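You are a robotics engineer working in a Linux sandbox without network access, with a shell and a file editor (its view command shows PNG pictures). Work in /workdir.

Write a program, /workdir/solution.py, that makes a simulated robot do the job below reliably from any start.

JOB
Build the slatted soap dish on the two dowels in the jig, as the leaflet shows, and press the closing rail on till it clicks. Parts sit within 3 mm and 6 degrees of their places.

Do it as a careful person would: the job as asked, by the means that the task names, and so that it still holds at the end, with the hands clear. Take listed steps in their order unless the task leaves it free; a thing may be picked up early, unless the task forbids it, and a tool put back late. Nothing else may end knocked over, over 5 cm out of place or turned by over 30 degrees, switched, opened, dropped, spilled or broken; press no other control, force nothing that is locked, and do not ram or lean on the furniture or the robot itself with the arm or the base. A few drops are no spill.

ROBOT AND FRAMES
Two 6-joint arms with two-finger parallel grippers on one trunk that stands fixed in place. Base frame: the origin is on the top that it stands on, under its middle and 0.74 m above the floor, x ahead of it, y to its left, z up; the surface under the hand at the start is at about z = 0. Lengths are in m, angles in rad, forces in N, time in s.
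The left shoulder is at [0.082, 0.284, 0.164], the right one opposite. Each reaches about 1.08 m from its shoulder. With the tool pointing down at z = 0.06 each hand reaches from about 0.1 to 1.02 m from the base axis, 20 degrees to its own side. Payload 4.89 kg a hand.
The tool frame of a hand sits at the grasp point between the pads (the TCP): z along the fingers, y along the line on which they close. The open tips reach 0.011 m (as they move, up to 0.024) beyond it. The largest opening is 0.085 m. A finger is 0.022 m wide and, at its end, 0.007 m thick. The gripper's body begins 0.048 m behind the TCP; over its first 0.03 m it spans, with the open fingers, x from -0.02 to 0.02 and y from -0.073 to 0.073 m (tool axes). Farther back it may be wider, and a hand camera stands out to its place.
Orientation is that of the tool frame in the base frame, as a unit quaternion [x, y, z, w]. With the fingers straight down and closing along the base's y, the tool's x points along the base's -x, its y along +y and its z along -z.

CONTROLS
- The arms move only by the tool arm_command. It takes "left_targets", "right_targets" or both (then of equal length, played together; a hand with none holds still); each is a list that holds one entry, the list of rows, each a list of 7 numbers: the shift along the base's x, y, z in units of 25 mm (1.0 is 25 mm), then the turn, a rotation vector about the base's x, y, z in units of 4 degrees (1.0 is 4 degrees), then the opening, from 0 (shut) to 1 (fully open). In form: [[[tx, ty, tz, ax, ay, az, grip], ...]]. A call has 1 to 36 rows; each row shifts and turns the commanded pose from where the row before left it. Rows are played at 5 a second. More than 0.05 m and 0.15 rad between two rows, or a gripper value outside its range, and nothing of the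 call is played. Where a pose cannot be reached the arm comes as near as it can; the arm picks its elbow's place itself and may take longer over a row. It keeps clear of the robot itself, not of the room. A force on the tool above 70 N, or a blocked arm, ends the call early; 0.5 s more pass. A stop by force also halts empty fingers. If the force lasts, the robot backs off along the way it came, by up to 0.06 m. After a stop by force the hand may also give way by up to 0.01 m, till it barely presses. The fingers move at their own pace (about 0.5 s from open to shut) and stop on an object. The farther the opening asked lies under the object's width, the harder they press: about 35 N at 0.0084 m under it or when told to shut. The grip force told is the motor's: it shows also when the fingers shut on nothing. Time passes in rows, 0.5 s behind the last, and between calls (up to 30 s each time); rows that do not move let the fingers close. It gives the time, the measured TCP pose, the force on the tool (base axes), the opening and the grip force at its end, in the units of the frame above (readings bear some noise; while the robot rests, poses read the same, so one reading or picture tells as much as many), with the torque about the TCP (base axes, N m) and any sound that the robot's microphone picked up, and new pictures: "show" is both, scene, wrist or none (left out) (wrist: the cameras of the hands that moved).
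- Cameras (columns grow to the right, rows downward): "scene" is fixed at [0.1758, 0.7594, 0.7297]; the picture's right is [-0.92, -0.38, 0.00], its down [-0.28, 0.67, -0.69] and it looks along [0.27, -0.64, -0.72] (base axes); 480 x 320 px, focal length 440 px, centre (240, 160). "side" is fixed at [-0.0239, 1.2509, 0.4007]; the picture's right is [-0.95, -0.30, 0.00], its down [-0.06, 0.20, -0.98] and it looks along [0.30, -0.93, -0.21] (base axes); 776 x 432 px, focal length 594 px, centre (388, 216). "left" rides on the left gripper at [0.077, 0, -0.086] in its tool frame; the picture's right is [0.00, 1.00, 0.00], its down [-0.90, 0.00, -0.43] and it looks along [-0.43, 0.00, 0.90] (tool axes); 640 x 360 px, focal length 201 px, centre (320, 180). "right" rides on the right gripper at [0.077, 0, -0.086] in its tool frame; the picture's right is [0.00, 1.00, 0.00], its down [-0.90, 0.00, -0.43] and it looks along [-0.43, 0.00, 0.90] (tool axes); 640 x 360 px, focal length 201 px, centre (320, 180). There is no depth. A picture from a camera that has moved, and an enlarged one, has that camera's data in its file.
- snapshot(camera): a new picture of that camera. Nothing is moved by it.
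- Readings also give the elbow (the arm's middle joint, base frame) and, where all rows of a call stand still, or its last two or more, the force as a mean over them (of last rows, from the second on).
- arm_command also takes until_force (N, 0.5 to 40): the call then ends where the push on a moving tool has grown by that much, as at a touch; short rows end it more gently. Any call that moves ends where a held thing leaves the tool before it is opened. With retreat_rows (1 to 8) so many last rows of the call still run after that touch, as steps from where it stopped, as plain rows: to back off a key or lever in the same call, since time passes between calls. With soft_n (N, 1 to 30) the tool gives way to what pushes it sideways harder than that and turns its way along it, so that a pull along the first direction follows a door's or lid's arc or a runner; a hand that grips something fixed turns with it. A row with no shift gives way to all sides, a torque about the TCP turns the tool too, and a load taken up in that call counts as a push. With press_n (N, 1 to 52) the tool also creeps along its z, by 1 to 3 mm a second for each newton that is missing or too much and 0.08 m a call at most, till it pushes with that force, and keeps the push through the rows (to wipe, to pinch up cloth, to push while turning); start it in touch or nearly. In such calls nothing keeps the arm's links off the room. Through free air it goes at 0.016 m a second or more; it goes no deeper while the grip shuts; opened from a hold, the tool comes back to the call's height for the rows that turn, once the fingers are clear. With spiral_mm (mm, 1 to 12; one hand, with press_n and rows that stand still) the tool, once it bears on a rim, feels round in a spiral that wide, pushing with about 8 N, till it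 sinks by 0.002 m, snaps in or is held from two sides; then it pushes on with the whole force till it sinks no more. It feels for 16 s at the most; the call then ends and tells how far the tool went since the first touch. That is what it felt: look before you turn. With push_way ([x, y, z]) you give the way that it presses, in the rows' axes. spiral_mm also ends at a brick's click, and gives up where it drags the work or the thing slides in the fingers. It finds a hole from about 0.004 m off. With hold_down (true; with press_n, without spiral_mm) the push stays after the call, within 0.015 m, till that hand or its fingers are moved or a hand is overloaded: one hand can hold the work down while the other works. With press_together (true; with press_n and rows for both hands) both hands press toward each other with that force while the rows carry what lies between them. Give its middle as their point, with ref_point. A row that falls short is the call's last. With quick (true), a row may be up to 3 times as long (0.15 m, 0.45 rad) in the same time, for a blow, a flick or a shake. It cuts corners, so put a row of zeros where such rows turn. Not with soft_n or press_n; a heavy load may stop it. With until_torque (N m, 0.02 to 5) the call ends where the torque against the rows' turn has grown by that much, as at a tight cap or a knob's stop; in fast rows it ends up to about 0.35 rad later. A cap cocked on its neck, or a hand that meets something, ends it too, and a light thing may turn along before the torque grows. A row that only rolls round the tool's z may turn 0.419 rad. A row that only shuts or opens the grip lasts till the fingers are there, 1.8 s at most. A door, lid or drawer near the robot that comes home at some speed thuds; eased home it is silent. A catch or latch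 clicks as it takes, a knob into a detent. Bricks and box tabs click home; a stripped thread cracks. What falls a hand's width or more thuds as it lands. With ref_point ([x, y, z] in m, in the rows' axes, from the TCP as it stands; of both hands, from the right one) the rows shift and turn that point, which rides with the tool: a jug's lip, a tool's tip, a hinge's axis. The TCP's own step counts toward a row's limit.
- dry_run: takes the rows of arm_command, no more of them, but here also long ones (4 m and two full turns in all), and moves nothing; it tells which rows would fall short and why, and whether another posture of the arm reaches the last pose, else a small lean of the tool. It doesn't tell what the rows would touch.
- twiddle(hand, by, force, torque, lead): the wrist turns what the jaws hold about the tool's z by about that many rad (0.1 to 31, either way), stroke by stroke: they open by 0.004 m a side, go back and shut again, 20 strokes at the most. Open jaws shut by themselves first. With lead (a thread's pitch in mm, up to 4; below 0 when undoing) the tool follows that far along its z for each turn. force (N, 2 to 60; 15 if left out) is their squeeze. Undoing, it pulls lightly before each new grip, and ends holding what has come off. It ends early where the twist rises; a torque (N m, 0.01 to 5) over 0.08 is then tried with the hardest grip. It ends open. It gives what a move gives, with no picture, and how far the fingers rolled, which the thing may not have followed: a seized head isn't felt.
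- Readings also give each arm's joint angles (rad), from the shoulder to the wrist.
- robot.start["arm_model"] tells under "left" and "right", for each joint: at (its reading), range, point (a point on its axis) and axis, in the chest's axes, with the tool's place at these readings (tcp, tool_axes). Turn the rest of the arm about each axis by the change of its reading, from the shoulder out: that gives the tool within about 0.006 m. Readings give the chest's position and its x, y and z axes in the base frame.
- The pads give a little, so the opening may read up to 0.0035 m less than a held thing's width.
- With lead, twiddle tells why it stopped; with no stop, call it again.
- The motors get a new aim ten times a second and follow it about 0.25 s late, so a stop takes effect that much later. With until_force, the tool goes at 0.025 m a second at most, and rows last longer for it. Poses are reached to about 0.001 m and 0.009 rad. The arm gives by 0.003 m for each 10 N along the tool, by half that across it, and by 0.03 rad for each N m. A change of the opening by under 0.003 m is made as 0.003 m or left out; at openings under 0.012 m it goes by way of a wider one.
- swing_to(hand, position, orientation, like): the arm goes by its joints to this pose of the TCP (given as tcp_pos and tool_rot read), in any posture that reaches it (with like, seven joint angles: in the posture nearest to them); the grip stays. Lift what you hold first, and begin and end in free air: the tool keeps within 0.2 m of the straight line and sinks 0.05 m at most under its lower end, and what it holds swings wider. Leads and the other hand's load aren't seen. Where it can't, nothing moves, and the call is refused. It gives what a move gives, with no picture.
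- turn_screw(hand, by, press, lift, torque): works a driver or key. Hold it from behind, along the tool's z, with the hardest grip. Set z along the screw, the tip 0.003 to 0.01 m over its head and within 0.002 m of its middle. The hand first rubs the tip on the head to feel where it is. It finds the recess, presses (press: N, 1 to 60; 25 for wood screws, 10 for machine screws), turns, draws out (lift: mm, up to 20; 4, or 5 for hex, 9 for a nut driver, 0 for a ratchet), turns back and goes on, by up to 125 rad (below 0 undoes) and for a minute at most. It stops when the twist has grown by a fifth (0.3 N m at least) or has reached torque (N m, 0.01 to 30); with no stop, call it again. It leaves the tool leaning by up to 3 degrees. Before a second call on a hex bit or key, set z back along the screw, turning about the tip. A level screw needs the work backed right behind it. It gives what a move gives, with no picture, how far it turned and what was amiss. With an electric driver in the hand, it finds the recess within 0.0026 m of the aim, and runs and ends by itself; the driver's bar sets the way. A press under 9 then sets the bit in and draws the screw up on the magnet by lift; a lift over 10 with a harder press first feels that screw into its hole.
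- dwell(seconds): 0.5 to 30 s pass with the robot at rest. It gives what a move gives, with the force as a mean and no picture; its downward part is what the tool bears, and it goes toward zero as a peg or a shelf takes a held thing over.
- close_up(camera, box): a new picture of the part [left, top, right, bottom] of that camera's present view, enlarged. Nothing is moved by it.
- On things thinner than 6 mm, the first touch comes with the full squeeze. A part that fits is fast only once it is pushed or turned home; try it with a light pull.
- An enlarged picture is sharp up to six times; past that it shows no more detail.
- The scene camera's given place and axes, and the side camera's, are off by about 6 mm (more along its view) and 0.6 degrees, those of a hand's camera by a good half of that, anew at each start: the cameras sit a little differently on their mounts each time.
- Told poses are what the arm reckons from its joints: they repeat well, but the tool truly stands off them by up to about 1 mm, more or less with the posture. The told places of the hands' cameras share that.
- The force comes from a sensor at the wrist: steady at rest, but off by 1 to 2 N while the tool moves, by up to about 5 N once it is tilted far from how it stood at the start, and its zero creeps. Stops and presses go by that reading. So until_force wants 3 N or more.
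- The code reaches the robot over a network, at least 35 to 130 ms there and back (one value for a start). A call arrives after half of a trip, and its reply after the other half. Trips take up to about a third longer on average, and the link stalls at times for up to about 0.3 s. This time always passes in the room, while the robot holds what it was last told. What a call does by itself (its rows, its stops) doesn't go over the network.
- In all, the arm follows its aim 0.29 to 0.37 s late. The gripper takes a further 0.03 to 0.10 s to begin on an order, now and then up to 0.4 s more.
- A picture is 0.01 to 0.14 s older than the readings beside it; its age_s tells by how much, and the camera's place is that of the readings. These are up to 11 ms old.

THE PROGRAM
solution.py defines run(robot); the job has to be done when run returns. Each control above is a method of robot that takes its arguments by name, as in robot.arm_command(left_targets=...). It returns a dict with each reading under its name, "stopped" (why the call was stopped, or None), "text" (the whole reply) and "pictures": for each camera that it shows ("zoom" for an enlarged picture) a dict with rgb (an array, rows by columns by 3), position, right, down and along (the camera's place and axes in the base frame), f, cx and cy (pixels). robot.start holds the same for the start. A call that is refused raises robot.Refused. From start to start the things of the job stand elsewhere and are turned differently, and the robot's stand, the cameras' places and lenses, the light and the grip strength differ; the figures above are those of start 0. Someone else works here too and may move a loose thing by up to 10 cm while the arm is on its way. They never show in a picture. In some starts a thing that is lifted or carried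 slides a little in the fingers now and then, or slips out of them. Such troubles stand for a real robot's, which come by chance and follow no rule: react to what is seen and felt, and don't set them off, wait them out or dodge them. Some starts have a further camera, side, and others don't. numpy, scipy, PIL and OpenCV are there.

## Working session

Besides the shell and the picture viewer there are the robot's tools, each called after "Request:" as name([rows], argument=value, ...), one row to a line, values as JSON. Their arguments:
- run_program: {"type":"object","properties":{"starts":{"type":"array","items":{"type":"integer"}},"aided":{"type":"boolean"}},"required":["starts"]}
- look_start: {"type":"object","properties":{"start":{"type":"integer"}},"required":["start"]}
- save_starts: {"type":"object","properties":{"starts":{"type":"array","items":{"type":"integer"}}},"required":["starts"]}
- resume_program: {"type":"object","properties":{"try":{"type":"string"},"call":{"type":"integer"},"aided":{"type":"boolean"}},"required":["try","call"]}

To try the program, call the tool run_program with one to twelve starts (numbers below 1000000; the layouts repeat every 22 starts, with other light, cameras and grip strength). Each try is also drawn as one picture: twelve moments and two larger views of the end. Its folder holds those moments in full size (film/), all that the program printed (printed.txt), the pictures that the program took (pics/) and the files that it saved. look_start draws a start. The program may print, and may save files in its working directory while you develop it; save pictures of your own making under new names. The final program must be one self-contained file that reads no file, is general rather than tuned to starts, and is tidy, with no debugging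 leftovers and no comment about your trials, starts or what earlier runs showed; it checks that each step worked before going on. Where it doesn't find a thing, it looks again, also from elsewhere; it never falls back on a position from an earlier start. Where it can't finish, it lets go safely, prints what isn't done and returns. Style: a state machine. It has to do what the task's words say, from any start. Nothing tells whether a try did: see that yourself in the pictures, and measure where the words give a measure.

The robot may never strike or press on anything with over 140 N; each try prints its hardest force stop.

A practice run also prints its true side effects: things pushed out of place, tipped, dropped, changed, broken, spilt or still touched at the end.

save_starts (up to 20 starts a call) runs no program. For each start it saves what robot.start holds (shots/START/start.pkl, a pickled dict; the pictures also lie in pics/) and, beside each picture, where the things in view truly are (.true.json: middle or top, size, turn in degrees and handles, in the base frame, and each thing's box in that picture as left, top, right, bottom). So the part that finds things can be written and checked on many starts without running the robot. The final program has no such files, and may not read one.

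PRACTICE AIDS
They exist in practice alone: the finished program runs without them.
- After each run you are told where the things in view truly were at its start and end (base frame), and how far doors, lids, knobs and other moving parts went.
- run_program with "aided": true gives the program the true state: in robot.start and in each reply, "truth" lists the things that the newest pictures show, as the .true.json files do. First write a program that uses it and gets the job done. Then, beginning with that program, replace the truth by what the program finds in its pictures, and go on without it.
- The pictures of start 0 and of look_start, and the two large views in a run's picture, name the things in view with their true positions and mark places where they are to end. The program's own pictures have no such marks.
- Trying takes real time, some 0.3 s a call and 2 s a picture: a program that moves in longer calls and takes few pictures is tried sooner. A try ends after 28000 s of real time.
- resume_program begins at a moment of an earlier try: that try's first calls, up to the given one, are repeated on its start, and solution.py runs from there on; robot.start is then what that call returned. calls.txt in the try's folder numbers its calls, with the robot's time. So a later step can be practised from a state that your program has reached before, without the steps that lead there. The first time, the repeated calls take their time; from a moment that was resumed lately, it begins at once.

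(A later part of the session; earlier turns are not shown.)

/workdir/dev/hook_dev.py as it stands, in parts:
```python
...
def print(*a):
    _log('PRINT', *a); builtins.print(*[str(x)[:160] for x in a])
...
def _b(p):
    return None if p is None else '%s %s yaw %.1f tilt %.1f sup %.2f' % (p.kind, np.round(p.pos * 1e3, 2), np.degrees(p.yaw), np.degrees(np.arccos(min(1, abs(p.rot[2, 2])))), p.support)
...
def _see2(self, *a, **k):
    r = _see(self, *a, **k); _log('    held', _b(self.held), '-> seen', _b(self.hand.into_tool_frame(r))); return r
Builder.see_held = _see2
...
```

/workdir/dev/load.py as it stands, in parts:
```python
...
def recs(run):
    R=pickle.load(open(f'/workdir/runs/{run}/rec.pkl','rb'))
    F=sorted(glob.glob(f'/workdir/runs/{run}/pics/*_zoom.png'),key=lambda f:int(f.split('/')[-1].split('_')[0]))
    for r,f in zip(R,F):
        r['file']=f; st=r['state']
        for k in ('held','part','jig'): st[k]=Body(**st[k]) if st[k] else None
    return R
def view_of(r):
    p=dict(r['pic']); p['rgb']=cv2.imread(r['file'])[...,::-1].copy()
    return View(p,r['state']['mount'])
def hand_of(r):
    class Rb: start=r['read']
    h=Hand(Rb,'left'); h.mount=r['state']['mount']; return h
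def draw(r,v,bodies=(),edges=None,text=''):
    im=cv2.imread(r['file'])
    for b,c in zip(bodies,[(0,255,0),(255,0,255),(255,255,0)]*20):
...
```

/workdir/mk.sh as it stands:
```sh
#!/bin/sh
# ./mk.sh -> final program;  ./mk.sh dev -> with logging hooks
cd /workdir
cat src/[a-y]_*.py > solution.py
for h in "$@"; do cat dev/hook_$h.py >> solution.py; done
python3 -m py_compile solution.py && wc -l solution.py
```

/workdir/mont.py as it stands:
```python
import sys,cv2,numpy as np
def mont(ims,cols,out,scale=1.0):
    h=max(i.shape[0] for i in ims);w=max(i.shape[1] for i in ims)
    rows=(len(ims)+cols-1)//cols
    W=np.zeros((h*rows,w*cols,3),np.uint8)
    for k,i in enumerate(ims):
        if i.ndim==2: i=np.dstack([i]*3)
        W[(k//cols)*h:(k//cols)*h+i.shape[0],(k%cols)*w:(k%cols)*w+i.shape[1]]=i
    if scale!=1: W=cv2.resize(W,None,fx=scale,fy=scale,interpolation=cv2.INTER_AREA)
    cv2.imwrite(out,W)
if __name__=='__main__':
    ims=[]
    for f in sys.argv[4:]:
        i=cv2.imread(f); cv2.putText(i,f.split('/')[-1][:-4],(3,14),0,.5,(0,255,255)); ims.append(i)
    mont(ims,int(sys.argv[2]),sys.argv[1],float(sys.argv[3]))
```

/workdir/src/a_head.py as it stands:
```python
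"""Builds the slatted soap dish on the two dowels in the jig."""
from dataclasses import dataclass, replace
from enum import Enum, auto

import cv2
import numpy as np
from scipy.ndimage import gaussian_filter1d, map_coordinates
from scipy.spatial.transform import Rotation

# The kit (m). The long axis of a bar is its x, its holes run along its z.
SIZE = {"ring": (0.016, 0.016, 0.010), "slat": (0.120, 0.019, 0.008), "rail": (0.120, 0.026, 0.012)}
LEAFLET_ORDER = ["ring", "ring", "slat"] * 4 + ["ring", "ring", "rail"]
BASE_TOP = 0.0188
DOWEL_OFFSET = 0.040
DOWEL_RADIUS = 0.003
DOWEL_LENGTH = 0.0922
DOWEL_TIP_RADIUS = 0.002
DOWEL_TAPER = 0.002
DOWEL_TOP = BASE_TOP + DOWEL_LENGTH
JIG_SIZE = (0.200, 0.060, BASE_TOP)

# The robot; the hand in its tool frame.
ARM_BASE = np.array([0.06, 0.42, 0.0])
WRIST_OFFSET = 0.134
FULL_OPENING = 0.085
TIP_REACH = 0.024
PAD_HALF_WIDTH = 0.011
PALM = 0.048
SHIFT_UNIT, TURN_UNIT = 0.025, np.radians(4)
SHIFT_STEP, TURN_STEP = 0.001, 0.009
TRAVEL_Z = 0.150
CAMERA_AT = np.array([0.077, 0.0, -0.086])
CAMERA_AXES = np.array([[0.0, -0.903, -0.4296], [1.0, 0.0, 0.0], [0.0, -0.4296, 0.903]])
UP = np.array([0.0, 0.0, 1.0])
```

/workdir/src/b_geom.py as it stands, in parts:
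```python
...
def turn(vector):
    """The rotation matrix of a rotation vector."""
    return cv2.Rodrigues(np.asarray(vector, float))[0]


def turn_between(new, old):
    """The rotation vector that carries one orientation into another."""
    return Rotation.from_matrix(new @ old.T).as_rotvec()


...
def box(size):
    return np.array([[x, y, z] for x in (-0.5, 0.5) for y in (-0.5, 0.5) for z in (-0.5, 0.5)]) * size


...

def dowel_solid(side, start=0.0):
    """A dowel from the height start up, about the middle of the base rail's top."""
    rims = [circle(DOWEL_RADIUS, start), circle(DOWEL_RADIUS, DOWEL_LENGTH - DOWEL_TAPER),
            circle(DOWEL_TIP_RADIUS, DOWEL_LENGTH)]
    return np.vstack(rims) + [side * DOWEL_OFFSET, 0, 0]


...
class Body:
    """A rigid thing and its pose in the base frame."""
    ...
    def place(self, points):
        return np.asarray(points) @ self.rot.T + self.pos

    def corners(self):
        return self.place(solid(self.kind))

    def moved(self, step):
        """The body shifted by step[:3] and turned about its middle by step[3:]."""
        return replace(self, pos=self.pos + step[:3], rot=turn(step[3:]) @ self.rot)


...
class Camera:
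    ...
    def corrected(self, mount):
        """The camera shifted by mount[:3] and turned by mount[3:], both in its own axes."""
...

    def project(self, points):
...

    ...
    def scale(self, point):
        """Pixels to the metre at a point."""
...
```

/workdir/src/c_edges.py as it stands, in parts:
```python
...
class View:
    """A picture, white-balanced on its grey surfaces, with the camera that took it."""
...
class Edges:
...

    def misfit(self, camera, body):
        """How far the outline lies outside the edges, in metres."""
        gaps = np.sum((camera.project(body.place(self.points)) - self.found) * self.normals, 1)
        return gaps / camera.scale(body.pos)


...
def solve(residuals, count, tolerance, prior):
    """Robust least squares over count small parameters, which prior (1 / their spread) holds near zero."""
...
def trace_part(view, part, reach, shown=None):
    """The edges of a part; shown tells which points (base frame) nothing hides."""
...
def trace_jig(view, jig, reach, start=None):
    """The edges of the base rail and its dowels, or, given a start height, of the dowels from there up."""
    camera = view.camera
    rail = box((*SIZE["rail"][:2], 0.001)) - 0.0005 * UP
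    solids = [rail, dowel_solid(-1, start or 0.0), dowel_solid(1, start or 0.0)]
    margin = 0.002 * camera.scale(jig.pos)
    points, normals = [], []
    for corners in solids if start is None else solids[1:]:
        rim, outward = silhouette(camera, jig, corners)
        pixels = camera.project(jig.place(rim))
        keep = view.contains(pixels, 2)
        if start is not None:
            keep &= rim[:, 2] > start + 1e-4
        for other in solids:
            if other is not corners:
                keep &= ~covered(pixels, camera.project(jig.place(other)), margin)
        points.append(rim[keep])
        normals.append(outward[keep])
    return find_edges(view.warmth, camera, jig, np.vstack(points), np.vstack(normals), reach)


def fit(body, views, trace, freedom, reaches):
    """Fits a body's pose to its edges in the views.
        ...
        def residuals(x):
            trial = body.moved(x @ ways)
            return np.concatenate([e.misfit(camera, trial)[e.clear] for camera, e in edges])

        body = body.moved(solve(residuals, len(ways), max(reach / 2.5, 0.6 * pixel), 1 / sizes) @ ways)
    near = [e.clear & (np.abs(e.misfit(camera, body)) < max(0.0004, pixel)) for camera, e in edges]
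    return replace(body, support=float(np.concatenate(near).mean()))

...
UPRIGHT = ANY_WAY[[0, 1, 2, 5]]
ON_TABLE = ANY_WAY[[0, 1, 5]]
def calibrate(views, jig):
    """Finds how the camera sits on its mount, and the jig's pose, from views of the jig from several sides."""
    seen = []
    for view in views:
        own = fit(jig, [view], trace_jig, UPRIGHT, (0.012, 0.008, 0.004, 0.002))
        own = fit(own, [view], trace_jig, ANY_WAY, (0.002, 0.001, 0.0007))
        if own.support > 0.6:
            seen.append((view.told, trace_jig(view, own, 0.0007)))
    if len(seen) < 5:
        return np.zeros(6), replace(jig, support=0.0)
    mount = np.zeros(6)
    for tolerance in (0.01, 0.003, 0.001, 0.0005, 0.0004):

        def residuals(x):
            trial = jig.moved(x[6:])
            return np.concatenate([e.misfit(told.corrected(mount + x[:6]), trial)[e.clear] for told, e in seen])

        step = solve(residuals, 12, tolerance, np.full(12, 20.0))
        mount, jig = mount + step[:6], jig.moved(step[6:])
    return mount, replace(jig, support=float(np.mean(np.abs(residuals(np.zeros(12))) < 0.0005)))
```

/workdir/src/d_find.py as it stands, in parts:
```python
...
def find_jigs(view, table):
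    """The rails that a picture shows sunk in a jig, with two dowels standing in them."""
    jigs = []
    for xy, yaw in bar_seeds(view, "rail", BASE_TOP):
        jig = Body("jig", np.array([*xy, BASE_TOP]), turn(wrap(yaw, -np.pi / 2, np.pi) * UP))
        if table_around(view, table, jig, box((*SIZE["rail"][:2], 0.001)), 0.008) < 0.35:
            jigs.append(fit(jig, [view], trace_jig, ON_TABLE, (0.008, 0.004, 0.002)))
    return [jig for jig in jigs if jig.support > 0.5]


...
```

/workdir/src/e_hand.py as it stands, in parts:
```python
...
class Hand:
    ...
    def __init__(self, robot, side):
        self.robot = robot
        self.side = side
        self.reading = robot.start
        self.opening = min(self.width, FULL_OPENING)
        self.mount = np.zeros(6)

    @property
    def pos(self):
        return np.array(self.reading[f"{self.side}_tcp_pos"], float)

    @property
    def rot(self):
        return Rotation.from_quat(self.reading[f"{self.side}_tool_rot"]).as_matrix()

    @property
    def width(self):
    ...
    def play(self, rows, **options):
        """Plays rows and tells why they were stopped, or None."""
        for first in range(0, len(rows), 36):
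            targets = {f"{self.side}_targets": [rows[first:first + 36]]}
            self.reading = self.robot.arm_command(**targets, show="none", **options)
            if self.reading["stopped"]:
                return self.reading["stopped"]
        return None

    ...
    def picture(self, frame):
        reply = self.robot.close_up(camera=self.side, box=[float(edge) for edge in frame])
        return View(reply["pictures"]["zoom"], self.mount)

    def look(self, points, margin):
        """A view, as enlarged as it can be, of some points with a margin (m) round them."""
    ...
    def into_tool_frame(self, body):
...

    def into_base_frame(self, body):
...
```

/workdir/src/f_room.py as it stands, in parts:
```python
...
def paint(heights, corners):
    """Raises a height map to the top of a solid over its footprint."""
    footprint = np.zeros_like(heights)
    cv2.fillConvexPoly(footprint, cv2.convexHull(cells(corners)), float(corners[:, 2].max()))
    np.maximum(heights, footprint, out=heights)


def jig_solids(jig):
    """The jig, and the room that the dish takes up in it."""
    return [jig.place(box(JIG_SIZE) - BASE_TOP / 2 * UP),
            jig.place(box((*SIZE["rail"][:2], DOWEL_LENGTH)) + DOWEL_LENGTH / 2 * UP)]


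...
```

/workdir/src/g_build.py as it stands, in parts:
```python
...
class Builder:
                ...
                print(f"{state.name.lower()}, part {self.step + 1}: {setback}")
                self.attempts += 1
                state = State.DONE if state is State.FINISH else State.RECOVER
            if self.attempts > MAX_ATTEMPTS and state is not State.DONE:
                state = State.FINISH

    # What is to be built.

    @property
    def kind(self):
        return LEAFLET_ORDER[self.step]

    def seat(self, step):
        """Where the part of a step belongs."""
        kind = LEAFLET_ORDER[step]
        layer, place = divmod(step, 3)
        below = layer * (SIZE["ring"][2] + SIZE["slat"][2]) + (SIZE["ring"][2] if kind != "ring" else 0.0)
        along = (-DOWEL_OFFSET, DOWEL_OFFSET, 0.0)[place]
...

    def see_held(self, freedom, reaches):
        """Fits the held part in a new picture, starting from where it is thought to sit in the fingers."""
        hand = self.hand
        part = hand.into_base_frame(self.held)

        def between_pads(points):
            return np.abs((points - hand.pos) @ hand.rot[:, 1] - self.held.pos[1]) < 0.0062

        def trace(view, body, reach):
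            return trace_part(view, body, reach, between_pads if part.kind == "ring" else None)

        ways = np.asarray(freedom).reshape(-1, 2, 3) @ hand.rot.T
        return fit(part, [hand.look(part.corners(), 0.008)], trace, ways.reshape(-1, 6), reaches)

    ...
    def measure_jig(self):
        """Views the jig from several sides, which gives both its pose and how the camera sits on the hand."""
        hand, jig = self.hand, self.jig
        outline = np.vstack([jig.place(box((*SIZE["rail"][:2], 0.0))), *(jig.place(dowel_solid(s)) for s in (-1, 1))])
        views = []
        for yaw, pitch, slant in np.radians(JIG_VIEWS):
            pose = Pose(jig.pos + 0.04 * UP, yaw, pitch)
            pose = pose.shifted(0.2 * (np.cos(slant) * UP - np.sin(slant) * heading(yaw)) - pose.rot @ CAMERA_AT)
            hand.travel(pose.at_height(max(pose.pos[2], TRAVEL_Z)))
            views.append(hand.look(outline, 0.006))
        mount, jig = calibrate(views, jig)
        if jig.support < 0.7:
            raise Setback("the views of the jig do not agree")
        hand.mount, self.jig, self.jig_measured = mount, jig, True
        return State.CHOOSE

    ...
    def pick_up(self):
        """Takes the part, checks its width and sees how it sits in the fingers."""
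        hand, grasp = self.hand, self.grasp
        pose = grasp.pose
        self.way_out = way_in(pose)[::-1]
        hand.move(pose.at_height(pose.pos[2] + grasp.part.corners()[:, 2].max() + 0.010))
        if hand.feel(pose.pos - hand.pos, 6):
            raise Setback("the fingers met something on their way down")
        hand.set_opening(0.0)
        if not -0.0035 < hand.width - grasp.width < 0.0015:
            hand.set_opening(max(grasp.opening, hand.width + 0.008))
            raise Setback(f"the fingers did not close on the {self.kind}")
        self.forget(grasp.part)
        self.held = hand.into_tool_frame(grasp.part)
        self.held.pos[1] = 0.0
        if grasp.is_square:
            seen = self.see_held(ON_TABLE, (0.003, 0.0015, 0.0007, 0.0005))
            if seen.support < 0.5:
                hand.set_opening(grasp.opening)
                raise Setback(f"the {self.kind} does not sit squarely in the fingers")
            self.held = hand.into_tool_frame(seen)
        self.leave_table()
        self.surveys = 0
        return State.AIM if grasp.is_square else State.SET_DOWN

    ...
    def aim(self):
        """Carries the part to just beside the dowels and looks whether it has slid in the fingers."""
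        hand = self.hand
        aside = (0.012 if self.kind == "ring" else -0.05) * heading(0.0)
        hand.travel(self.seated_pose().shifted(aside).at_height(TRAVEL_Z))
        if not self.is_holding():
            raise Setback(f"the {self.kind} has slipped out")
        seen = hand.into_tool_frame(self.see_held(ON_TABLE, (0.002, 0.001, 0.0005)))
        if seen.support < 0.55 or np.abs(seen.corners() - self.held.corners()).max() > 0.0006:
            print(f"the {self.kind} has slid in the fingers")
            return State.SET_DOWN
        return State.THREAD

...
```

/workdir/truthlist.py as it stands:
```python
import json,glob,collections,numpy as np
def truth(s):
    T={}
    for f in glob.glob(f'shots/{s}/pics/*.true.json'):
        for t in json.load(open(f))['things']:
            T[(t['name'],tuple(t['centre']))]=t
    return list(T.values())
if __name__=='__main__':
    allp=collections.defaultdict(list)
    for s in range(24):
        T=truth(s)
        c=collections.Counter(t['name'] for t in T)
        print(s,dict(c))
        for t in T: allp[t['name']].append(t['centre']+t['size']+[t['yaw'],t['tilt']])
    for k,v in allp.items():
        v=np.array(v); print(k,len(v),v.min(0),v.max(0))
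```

View /workdir/pics/m.png

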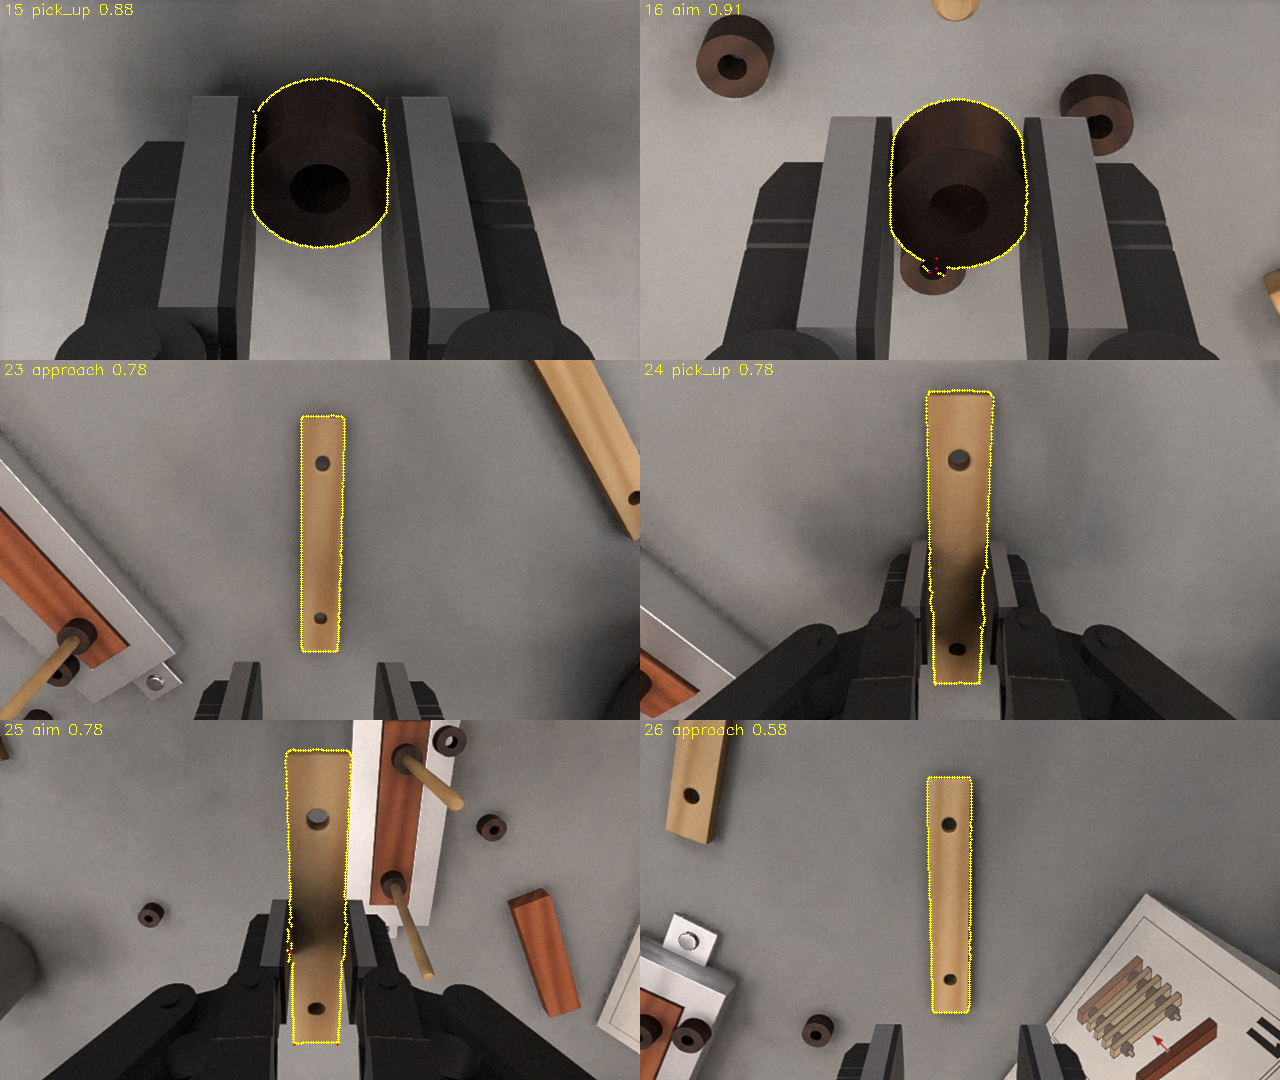

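```bash
cd /workdir && cat > dev/t_x.py <<'EOF'
exec(open('dev/load.py').read())
np.set_printoptions(precision=5)
A=[];P=[]
for s in range(24):
    st=pickle.load(open(f'shots/{s}/start.pkl','rb')); p=st['pictures']['left']
    R=Rotation.from_quat(st['left_tool_rot']).as_matrix()
    P.append((np.array(p['position'])-st['left_tcp_pos'])@R); A.append(R.T@np.column_stack([p['right'],p['down'],p['along']]))
print(np.mean(P,0),np.std(P,0)); print(np.mean(A,0)); print(np.std(A,0))
np.set_printoptions(precision=2)
R=recs('011_start0')
for k,r in enumerate(R[:27]):
    v=view_of(r); h=hand_of(r)
    rot=v.told.axes@np.mean(A,0).T; pos=v.told.pos-rot@np.mean(P,0)
    print(k,r['state']['name'],(pos-h.pos)*1e3,np.degrees(turn_between(rot,h.rot)),r['pic'].get('age_s'))
for k in (23,24,25,26):
    r=R[k]; v=view_of(r); st=r['state']; h=hand_of(r)
    b=h.into_base_frame(st['held']) if st['name']=='aim' else st['part']
    f=fit(b,[v],trace_part,ON_TABLE,(.007,.004,.002,.001)); e=trace_part(v,f,.001); m=e.misfit(v.camera,f)*1e3
    P_=e.points
    print(k,[('%.2f'%np.median(m[sel]),'%.2f'%np.std(m[sel])) for sel in (P_[:,0]>.0599,P_[:,0]<-.0599,P_[:,1]>.0094,P_[:,1]<-.0094)])
EOF
python3 dev/t_x.py; python3 -c "
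from truthlist import *
print({(t['name'],tuple(t['size'])) for s in range(24) for t in truth(s) if 'slat' in t['name'] or 'rail' in t['name']})"
```

```text
[ 0.07687 -0.00006 -0.08649] [0.00057 0.00048 0.0002 ]
[[-0.00003 -0.90257 -0.43055]
 [ 1.      -0.00001 -0.00004]
 [ 0.00004 -0.43054  0.90257]]
[[0.001   0.00037 0.00079]
 [0.      0.00088 0.00099]
 [0.00088 0.00078 0.00037]]
0 survey [0.36 1.09 0.21] [-0.03  0.07 -0.06] 0.026
1 survey [0.48 1.14 0.19] [-0.06  0.11 -0.05] 0.05
2 survey [0.05 0.92 0.1 ] [ 0.07 -0.03  0.08] 0.033
3 survey [-0.06  0.82  0.15] [ 0.07 -0.08  0.08] 0.037
4 survey [ 0.25  1.06 -0.06] [ 0.06 -0.09 -0.05] 0.044
5 survey [ 0.21  1.05 -0.1 ] [ 0.07 -0.13 -0.06] 0.025
6 measure_jig [-0.28  1.14  0.1 ] [ 0.11  0.01 -0.1 ] 0.043
7 measure_jig [ 0.11  1.15 -0.06] [-0.02  0.16  0.04] 0.049
8 measure_jig [ 0.4   1.25 -0.3 ] [-0.01 -0.08 -0.01] 0.037
9 measure_jig [ 0.36  1.01 -0.17] [ 0.05 -0.02  0.1 ] 0.043
10 measure_jig [ 0.53  1.13 -0.29] [0.07 0.07 0.06] 0.034
11 measure_jig [-0.04  0.89  0.08] [-0.09  0.08 -0.01] 0.042
12 measure_jig [ 0.4   1.19 -0.07] [ 0.1   0.1  -0.06] 0.032
13 measure_jig [0.25 1.04 0.09] [0.19 0.09 0.08] 0.04
14 approach [0.45 0.74 0.18] [ 0.08  0.08 -0.02] 0.043
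15 pick_up [0.3  0.99 0.06] [ 0.04  0.09 -0.04] 0.034
16 aim [ 0.12  0.72 -0.24] [ 0.16  0.08 -0.09] 0.03
17 approach [0.4  0.84 0.35] [-0.1   0.16 -0.03] 0.035
18 pick_up [ 0.28  0.91 -0.06] [0.12 0.01 0.04] 0.036
19 aim [0.49 0.81 0.14] [ 0.07  0.05 -0.02] 0.046
20 approach [0.14 1.09 0.19] [ 0.15 -0.09 -0.02] 0.049
21 pick_up [0.37 1.12 0.23] [ 0.17  0.02 -0.04] 0.027
22 aim [ 0.63  1.13 -0.03] [ 0.01  0.15 -0.06] 0.048
23 approach [0.3  0.54 0.26] [ 0.1   0.07 -0.06] 0.054
24 pick_up [-0.07  0.66  0.2 ] [0.06 0.08 0.12] 0.044
25 aim [0.02 0.84 0.15] [ 0.11 -0.05  0.09] 0.024
26 approach [0.08 0.83 0.2 ] [ 0.22 -0.07 -0.08] 0.04
23 [('0.05', '0.04'), ('0.04', '0.20'), ('-0.50', '0.17'), ('-0.18', '0.12')]
24 [('0.55', '0.10'), ('0.04', '0.18'), ('-0.13', '0.30'), ('-0.13', '0.26')]
25 [('0.67', '0.14'), ('0.05', '0.17'), ('0.15', '0.31'), ('0.14', '0.34')]
26 [('0.03', '0.12'), ('0.07', '0.09'), ('-0.05', '0.08'), ('-0.99', '0.17')]
{('dish slat', (0.12, 0.019, 0.008)), ('closing rail', (0.12, 0.026, 0.012))}
```

```bash
cd /workdir && cat > dev/t_x.py <<'EOF'
exec(open('dev/load.py').read())
R=recs('011_start0'); ims=[]
for k,(x,y) in ((24,(270,15)),(25,(270,15)),(24,(270,250)),(26,(260,40))):
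    r=R[k]; v=view_of(r); im=cv2.imread(r['file'])
    ims.append(cv2.resize(im[y:y+100,x:x+100],None,fx=4,fy=4,interpolation=cv2.INTER_NEAREST))
for k,(x,y) in ((24,(270,15)),(25,(270,15)),(24,(270,250)),(26,(260,40))):
    v=view_of(R[k]); ims.append(cv2.resize(np.clip(v.warmth[y:y+100,x:x+100]*900+30,0,255).astype(np.uint8),None,fx=4,fy=4,interpolation=cv2.INTER_NEAREST))
mont(ims,4,'pics/m.png')
EOF
python3 dev/t_x.py
```

```text
(no output)
```

View /workdir/pics/m.png

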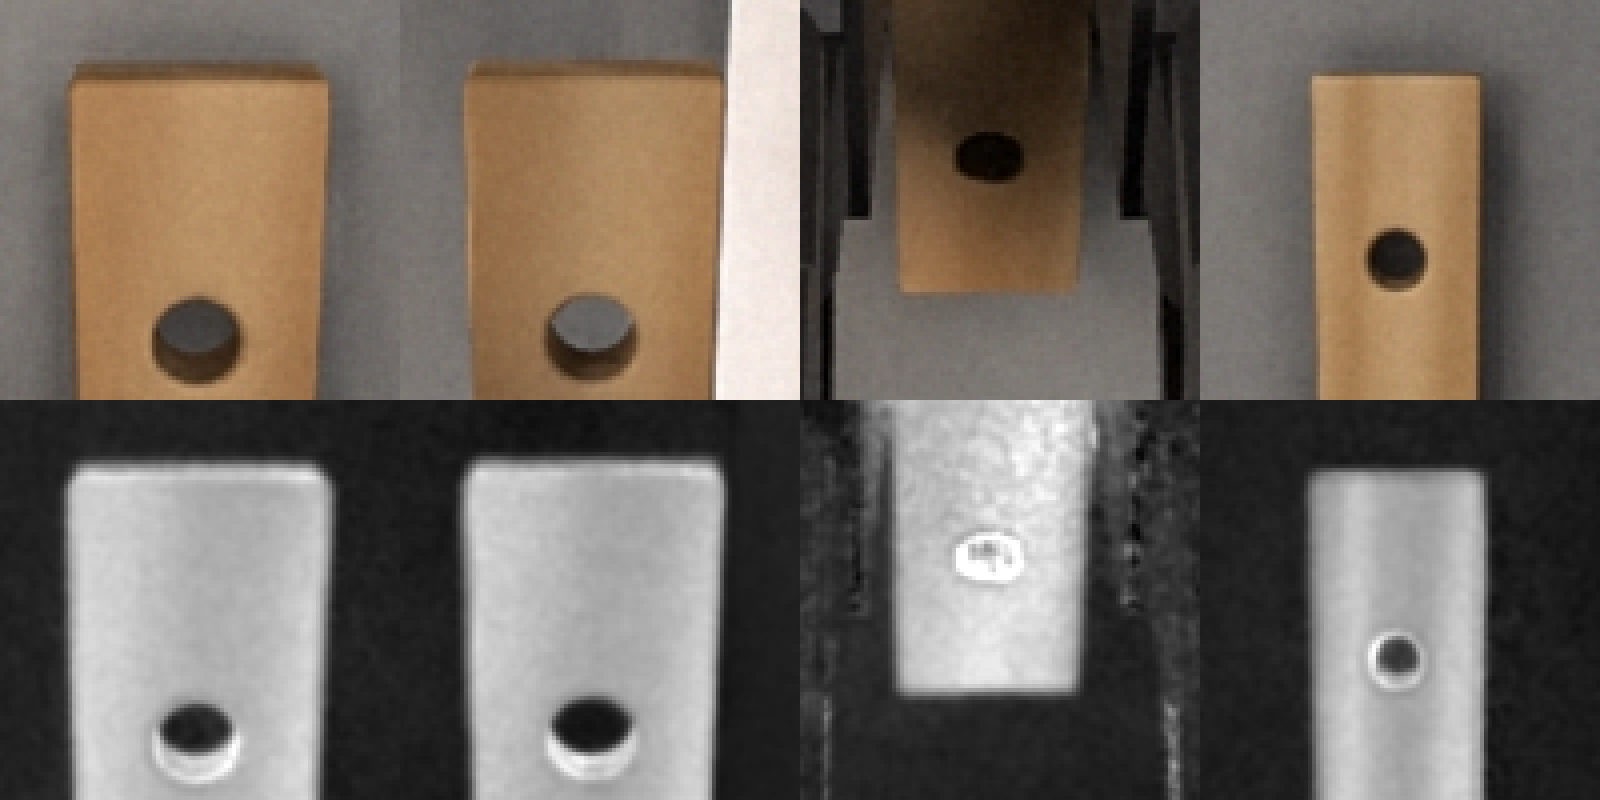

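```bash
cd /workdir && python3 - <<'EOF'
s=open('src/a_head.py').read()
s=s.replace("BASE_TOP = 0.0188","BASE_TOP = 0.020").replace("DOWEL_LENGTH = 0.0922","DOWEL_LENGTH = 0.091")
s=s.replace("JIG_SIZE = (0.200, 0.060, BASE_TOP)","JIG_SIZE = (0.200, 0.060, 0.018)")
s=s.replace("CAMERA_AT = np.array([0.077, 0.0, -0.086])","CAMERA_AT = np.array([0.0769, 0.0, -0.0865])")
s=s.replace("[[0.0, -0.903, -0.4296], [1.0, 0.0, 0.0], [0.0, -0.4296, 0.903]]","[[0.0, -0.90257, -0.43054], [1.0, 0.0, 0.0], [0.0, -0.43054, 0.90257]]")
open('src/a_head.py','w').write(s)
s=open('src/c_edges.py').read()
s=s.replace('''    rail = box((*SIZE["rail"][:2], 0.001)) - 0.0005 * UP
    solids = [rail, dowel_solid(-1, start or 0.0), dowel_solid(1, start or 0.0)]''','''    solids = [base_solid(), dowel_solid(-1, start or 0.0), dowel_solid(1, start or 0.0)]''')
s=s.replace('''    def misfit(self, camera, body):
        """How far the outline lies outside the edges, in metres."""
        gaps = np.sum((camera.project(body.place(self.points)) - self.found) * self.normals, 1)
        return gaps / camera.scale(body.pos)
''','''    def misfit(self, camera, body, halo):
        """How far the outline lies outside the edges (m), given how far blur makes the thing seem to reach."""
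        gaps = np.sum((camera.project(body.place(self.points)) - self.found) * self.normals, 1)
        return gaps / camera.scale(body.pos) + halo
''')
s=s.replace('''            trial = body.moved(x @ ways)
            return np.concatenate([e.misfit(camera, trial)[e.clear] for camera, e in edges])

        body = body.moved(solve(residuals, len(ways), max(reach / 2.5, 0.6 * pixel), 1 / sizes) @ ways)
    near = [e.clear & (np.abs(e.misfit(camera, body)) < max(0.0004, pixel)) for camera, e in edges]
''','''            trial = body.moved(x[1:] @ ways)
            return np.concatenate([e.misfit(camera, trial, x[0])[e.clear] for camera, e in edges])

        step = solve(residuals, len(ways) + 1, max(reach / 2.5, 0.6 * pixel), 1 / np.append(0.3 * pixel, sizes))
        body, halo = body.moved(step[1:] @ ways), np.clip(step[0], -0.5 * pixel, 1.3 * pixel)
    near = [e.clear & (np.abs(e.misfit(camera, body, halo)) < max(0.0004, pixel)) for camera, e in edges]
''')
s=s.replace('''            trial = jig.moved(x[6:])
            return np.concatenate([e.misfit(told.corrected(mount + x[:6]), trial)[e.clear] for told, e in seen])

        step = solve(residuals, 12, tolerance, np.full(12, 20.0))
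        mount, jig = mount + step[:6], jig.moved(step[6:])
    return mount, replace(jig, support=float(np.mean(np.abs(residuals(np.zeros(12))) < 0.0005)))
''','''            trial = jig.moved(x[6:12])
            return np.concatenate([e.misfit(told.corrected(mount + x[:6]), trial, halo + x[12])[e.clear]
                                   for told, e in seen])

        step = solve(residuals, 13, tolerance, np.full(13, 20.0))
        mount, jig, halo = mount + step[:6], jig.moved(step[6:12]), halo + step[12]
    return mount, replace(jig, support=float(np.mean(np.abs(residuals(np.zeros(13))) < 0.0005)))
''').replace('''    mount = np.zeros(6)
    for tolerance''','''    mount, halo = np.zeros(6), 0.0
    for tolerance''')
open('src/c_edges.py','w').write(s)
s=open('src/b_geom.py').read()
s=s.replace('''def dowel_solid(''','''def base_solid():
    """What shows of the base rail above the jig, about the middle of its top."""
    height = BASE_TOP - JIG_SIZE[2]
    return box((*SIZE["rail"][:2], height)) - height / 2 * UP


def dowel_solid(''')
open('src/b_geom.py','w').write(s)
s=open('src/d_find.py').read()
s=s.replace('box((*SIZE["rail"][:2], 0.001))','base_solid()')
open('src/d_find.py','w').write(s)
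EOF
cat > dev/t_cal.py <<'EOF'
exec(open('dev/load.py').read())
for s in (0,1,2,3,7,8,9,10,11):
    L=pickle.load(open(f'runs/009_start{s}/log.pkl','rb'))
    J=[t for t in L[-1]['things'] if t['name']=='dowelled rail'][0]
    LL=[l for l in L if l['tag']=='jig']
    views=[View(l['pic'],np.zeros(6)) for l in LL]
    d=np.array([v.told.pos-v.told.axes@CAMERA_AXES.T@CAMERA_AT-l['read']['left_tcp_pos'] for v,l in zip(views,LL)])*1e3
    j0=Body('jig',np.array([*J['centre'][:2],BASE_TOP]),turn([0,0,-np.pi/2]))
    t=time.time(); mount,jig=calibrate(views,j0); t=time.time()-t
    for v in views: v.camera=v.told.corrected(mount)
    print(s,'mount',mount[:3]*1e3,np.degrees(mount[3:]),'jig',(jig.pos-j0.pos)*1e3,np.degrees(turn_between(jig.rot,j0.rot)),'sup %.2f'%jig.support,'d',d.mean(0),d.std(0))
    E=[trace_jig(v,jig,.001) for v in views]
    r=[e.misfit(v.camera,jig,0)[e.clear]*1e3 for v,e in zip(views,E)]
    P=np.vstack([e.points[e.clear] for e in E]); R=np.concatenate(r)
    dz=P[:,2]
    print('   mad',np.array([np.median(np.abs(x)) for x in r]),'bias railtop %.2f railbot %.2f ends %.2f shaft %.2f rim %.2f tip %.2f'%(np.median(R[abs(dz)<1e-4]),np.median(R[dz<-.0019]),np.median(R[abs(P[:,0])>.0599]),np.median(R[(dz>.01)&(dz<.085)]),np.median(R[(dz>.087)&(dz<.0891)]),np.median(R[dz>.0905])))
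EOF
python3 dev/t_cal.py
```

```text
0 mount [-1.82 -1.35 -6.95] [-0.03  0.1  -0.27] jig [-0.2   0.85 -1.06] [0.06 0.12 0.05] sup 0.97 d [0.22 0.95 0.09] [0.1  0.15 0.21]
   mad [0.24 0.09 0.1  0.15 0.17 0.16 0.25 0.12] bias railtop -0.13 railbot -0.16 ends -0.04 shaft 0.08 rim -0.12 tip -0.31
1 mount [ 0.35 -0.11  3.82] [-0.31  0.36  0.07] jig [ 0.22  0.75 -0.47] [-0.02  0.07 -0.1 ] sup 0.97 d [-0.51  0.58  0.08] [0.22 0.18 0.2 ]
   mad [0.2  0.12 0.1  0.06 0.12 0.1  0.06 0.08] bias railtop 0.00 railbot -0.13 ends 0.09 shaft 0.12 rim 0.04 tip -0.24
2 mount [ 4.08 -1.47  2.42] [ 0.03  0.09 -0.06] jig [ 0.39  0.51 -0.7 ] [-0.07 -0.04  0.2 ] sup 0.95 d [ 0.    0.66 -0.07] [0.12 0.2  0.15]
   mad [0.22 0.13 0.04 0.08 0.1  0.08 0.16 0.08] bias railtop -0.05 railbot -0.07 ends 0.02 shaft 0.18 rim 0.10 tip -0.18
3 mount [-1.54  0.81  0.69] [0.06 0.03 0.06] jig [ 0.35 -0.5  -0.46] [ 0.06 -0.   -0.15] sup 0.97 d [-0.19 -0.59 -0.02] [0.14 0.18 0.11]
   mad [0.14 0.12 0.1  0.15 0.16 0.12 0.18 0.11] bias railtop -0.07 railbot -0.15 ends 0.01 shaft 0.15 rim 0.04 tip -0.47
7 mount [ 1.39  3.81 -2.92] [ 0.45 -0.01  0.21] jig [0.13 0.58 0.01] [0.03 0.07 0.09] sup 0.91 d [-0.12  0.59 -0.07] [0.19 0.11 0.12]
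   mad [0.21 0.19 0.08 0.13 0.18 0.12 0.16 0.13] bias railtop -0.11 railbot -0.07 ends 0.01 shaft 0.14 rim 0.03 tip 0.34
8 mount [-2.73 -0.66 -7.25] [0.14 0.14 0.19] jig [ 0.61 -0.69 -0.7 ] [ 0.02  0.08 -0.06] sup 0.96 d [ 0.51 -0.71  0.17] [0.16 0.15 0.21]
   mad [0.21 0.1  0.07 0.17 0.17 0.11 0.19 0.15] bias railtop -0.14 railbot -0.08 ends -0.01 shaft 0.07 rim 0.02 tip -0.05
9 mount [ 0.68  1.01 -4.11] [ 0.09  0.11 -0.11] jig [-0.43 -0.2  -0.52] [ 0.02  0.09 -0.02] sup 0.97 d [-0.55 -0.18  0.05] [0.14 0.19 0.22]
   mad [0.26 0.13 0.14 0.29 0.26 0.21 0.35 0.27] bias railtop -0.25 railbot -0.25 ends -0.08 shaft 0.05 rim -0.07 tip -0.38
10 mount [-3.59 -3.45 -0.14] [-0.17  0.    0.19] jig [ 0.44  0.82 -0.81] [0.09 0.02 0.02] sup 0.95 d [0.31 0.95 0.08] [0.18 0.19 0.19]
   mad [0.37 0.21 0.17 0.29 0.21 0.27 0.3  0.27] bias railtop -0.29 railbot -0.27 ends -0.14 shaft 0.15 rim -0.14 tip -0.35
11 mount [-3.12 -3.12 -3.02] [-0.03  0.37  0.06] jig [-0.88 -0.54 -0.66] [-0.08  0.08  0.23] sup 0.96 d [-0.56 -0.46  0.02] [0.18 0.14 0.11]
   mad [0.33 0.1  0.11 0.23 0.2  0.16 0.27 0.23] bias railtop -0.20 railbot -0.15 ends -0.05 shaft 0.08 rim -0.02 tip -0.42
```

```bash
cd /workdir && python3 - <<'EOF'
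s=open('src/e_hand.py').read()
a=s.index("        self.reading = robot.start\n"); b=s.index("    @property\n    def width")
s=s[:a]+'''        self.mount = np.zeros(6)
        self.offset = np.zeros(3)
        self.note(robot.start)
        self.opening = min(self.width, FULL_OPENING)

    def note(self, reading):
        self.reading = reading
        self.pos = reading[f"{self.side}_tcp_pos"] + self.offset
        self.rot = Rotation.from_quat(reading[f"{self.side}_tool_rot"]).as_matrix()

'''+s[b:]
s=s.replace('''self.reading = self.robot.arm_command(**targets, show="none", **options)''','''self.note(self.robot.arm_command(**targets, show="none", **options))''')
s=s.replace('''        reply = self.robot.close_up(camera=self.side, box=[float(edge) for edge in frame])
        return View(reply["pictures"]["zoom"], self.mount)
''','''        """An enlarged picture. Its camera's pose also renews the tool's, so that both are in one frame."""
        reply = self.robot.close_up(camera=self.side, box=[float(edge) for edge in frame])
        view = View(reply["pictures"]["zoom"], self.mount)
        self.rot = Rotation.from_matrix(view.told.axes @ CAMERA_AXES.T).as_matrix()
        self.pos = view.told.pos - self.rot @ CAMERA_AT
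        self.offset += 0.2 * (self.pos - self.reading[f"{self.side}_tcp_pos"] - self.offset)
        return view
''')
open('src/e_hand.py','w').write(s)
s=open('src/f_room.py').read()
s=s.replace("footprint = np.zeros_like(heights)","footprint = heights.copy()")
s=s.replace("jig.place(box(JIG_SIZE) - BASE_TOP / 2 * UP)","jig.place(box(JIG_SIZE) + (JIG_SIZE[2] / 2 - BASE_TOP) * UP)")
open('src/f_room.py','w').write(s)
s=open('src/g_build.py').read()
s=s.replace('''        hand = self.hand
        part = hand.into_base_frame(self.held)

        def between_pads''','''        hand = self.hand
        view = hand.look(hand.into_base_frame(self.held).corners(), 0.008)
        part = hand.into_base_frame(self.held)

        def between_pads''').replace('''        return fit(part, [hand.look(part.corners(), 0.008)], trace, ways.reshape(-1, 6), reaches)''','''        return hand.into_tool_frame(fit(part, [view], trace, ways.reshape(-1, 6), reaches))''')
s=s.replace('''            seen = self.see_held(ON_TABLE, (0.003, 0.0015, 0.0007, 0.0005))
            if seen.support < 0.5:''','''            self.held = self.see_held((0.004, 0.002, 0.001, 0.0005))
            if self.held.support < 0.5:''').replace('''            self.held = hand.into_tool_frame(seen)
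''','')
s=s.replace("seen = hand.into_tool_frame(self.see_held(ON_TABLE, (0.002, 0.001, 0.0005)))","seen = self.see_held((0.002, 0.001, 0.0005))")
s=s.replace("def see_held(self, freedom, reaches)","def see_held(self, reaches)")
s=s.replace('''        ways = np.asarray(freedom).reshape(-1, 2, 3) @ hand.rot.T
        return hand.into_tool_frame(fit(part, [view], trace, ways.reshape(-1, 6), reaches))''','''        freedom = ON_TABLE[:2] if part.kind == "ring" else UPRIGHT * [1, 1, 0.02, 1, 1, 1]
        return hand.into_tool_frame(fit(part, [view], trace, freedom, reaches))''')
s=s.replace("hand.mount, self.jig, self.jig_measured = mount, jig, True","jig.pos[2] = BASE_TOP\n        hand.mount, self.jig, self.jig_measured = mount, jig, True")
s=s.replace('''jig.place(box((*SIZE["rail"][:2], 0.0)))''','jig.place(base_solid())')
open('src/g_build.py','w').write(s)
s=open('dev/hook_dev.py').read()
s=s.replace("_b(self.hand.into_tool_frame(r))","_b(r)")
open('dev/hook_dev.py','w').write(s)
s=open('dev/load.py').read()
s=s.replace("h.mount=r['state']['mount']; return h","""h.mount=r['state']['mount']
    p=r['pic']; h.rot=Rotation.from_matrix(np.column_stack([p['right'],p['down'],p['along']])@CAMERA_AXES.T).as_matrix(); h.pos=p['position']-h.rot@CAMERA_AT
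    return h""")
open('dev/load.py','w').write(s)
EOF
./mk.sh dev
```

```text
1176 solution.py
```

Request:
run_program(starts=[0])

```text
start 0: the program ran to its end; ended at 500 s after 348 calls; force stops 0; side effects: none; picture: runs/012_start0/film.png
truly, at the start (base frame, m): spacer ring middle [0.26, 0.006, 0.005], turned -118.0 degrees; spacer ring middle [0.345, -0.055, 0.005], turned 82.0 degrees; dish slat middle [0.204, 0.193, 0.004], turned -124.0 degrees; spacer ring middle [0.449, 0.156, 0.005], turned 40.0 degrees; spacer ring middle [0.394, 0.112, 0.005], turned -3.0 degrees; spacer ring middle [0.408, 0.193, 0.005], turned 75.0 degrees; spacer ring middle [0.218, 0.057, 0.005], turned 61.0 degrees; dish slat middle [0.302, 0.321, 0.004], turned -80.0 degrees; spacer ring middle [0.288, -0.058, 0.005], turned -123.0 degrees; spacer ring middle [0.155, 0.043, 0.005], turned 119.0 degrees; dish slat middle [0.435, 0.295, 0.004], turned 121.0 degrees; spacer ring middle [0.183, -0.127, 0.005], turned -33.0 degrees; spacer ring middle [0.389, -0.172, 0.005], turned -5.0 degrees; closing rail middle [0.457, 0.005, 0.006], turned -63.0 degrees; leaflet middle [0.614, 0.141, 0.133], turned -89.0 degrees; letter a block middle [0.366, -0.226, 0.02], turned -90.0 degrees
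truly, at the end (base frame, m): spacer ring middle [0.328, 0.08, 0.025], turned -103.0 degrees; spacer ring middle [0.328, 0.08, 0.043], turned 81.0 degrees; dish slat middle [0.328, 0.12, 0.034], turned 90.0 degrees; spacer ring middle [0.329, 0.159, 0.078], turned 84.0 degrees; spacer ring middle [0.329, 0.079, 0.096], turned 140.0 degrees; dish slat middle [0.328, 0.12, 0.087], turned -90.0 degrees; spacer ring middle [0.329, 0.16, 0.061], turned -174.0 degrees; spacer ring middle [0.328, 0.16, 0.025], turned 164.0 degrees; dish slat middle [0.329, 0.12, 0.069], turned -90.0 degrees; spacer ring middle [0.328, 0.08, 0.061], turned -122.0 degrees; dish slat middle [0.328, 0.12, 0.052], turned 90.0 degrees; spacer ring middle [0.329, 0.16, 0.096], turned 84.0 degrees; closing rail middle [0.328, 0.12, 0.109], turned -90.0 degrees; leaflet middle [0.614, 0.141, 0.133], turned -89.0 degrees; letter holder middle [0.338, -0.705, 0.008], turned -90.0 degrees; stamp body middle [0.288, -0.5, 0.028], turned -90.0 degrees
time: 431.8
left_tcp_pos: [0.3285, 0.1285, 0.1291]
left_tool_rot: [0.708, 0.707, -0.001, 0.001]
left_force: [-1.2, 1.3, 11.0]
left_mean force: [-0.62, 0.37, 8.7
time: 434.5
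left_tcp_pos: [0.3284, 0.1285, 0.128]
left_tool_rot: [0.708, 0.706, -0.001, 0.003]
left_force: [-1.1, 1.1, 18.9]
left_mean force: [-1.06, 0.89, 18.1
time: 437.2
left_tcp_pos: [0.3291, 0.1279, 0.1265]
left_tool_rot: [0.708, 0.706, -0.001, 0.003]
left_force: [-2.5, 2.3, 29.6]
left_mean force: [-2.18, 2.69, 28.
time: 439.9
left_tcp_pos: [0.3289, 0.1278, 0.1099]
left_tool_rot: [0.708, 0.707, -0.001, 0.005]
left_force: [-2.2, -0.3, 30.2]
left_mean force: [-2.61, 0.9, 30.
release, part 16: the arm fell short of its goal
^
  File "solution.py", line 832, in kind
    return LEAFLET_ORDER[self.step]
           ~~~~~~~~~~~~~^^^^^^^^^^^
IndexError: list index out of range
```

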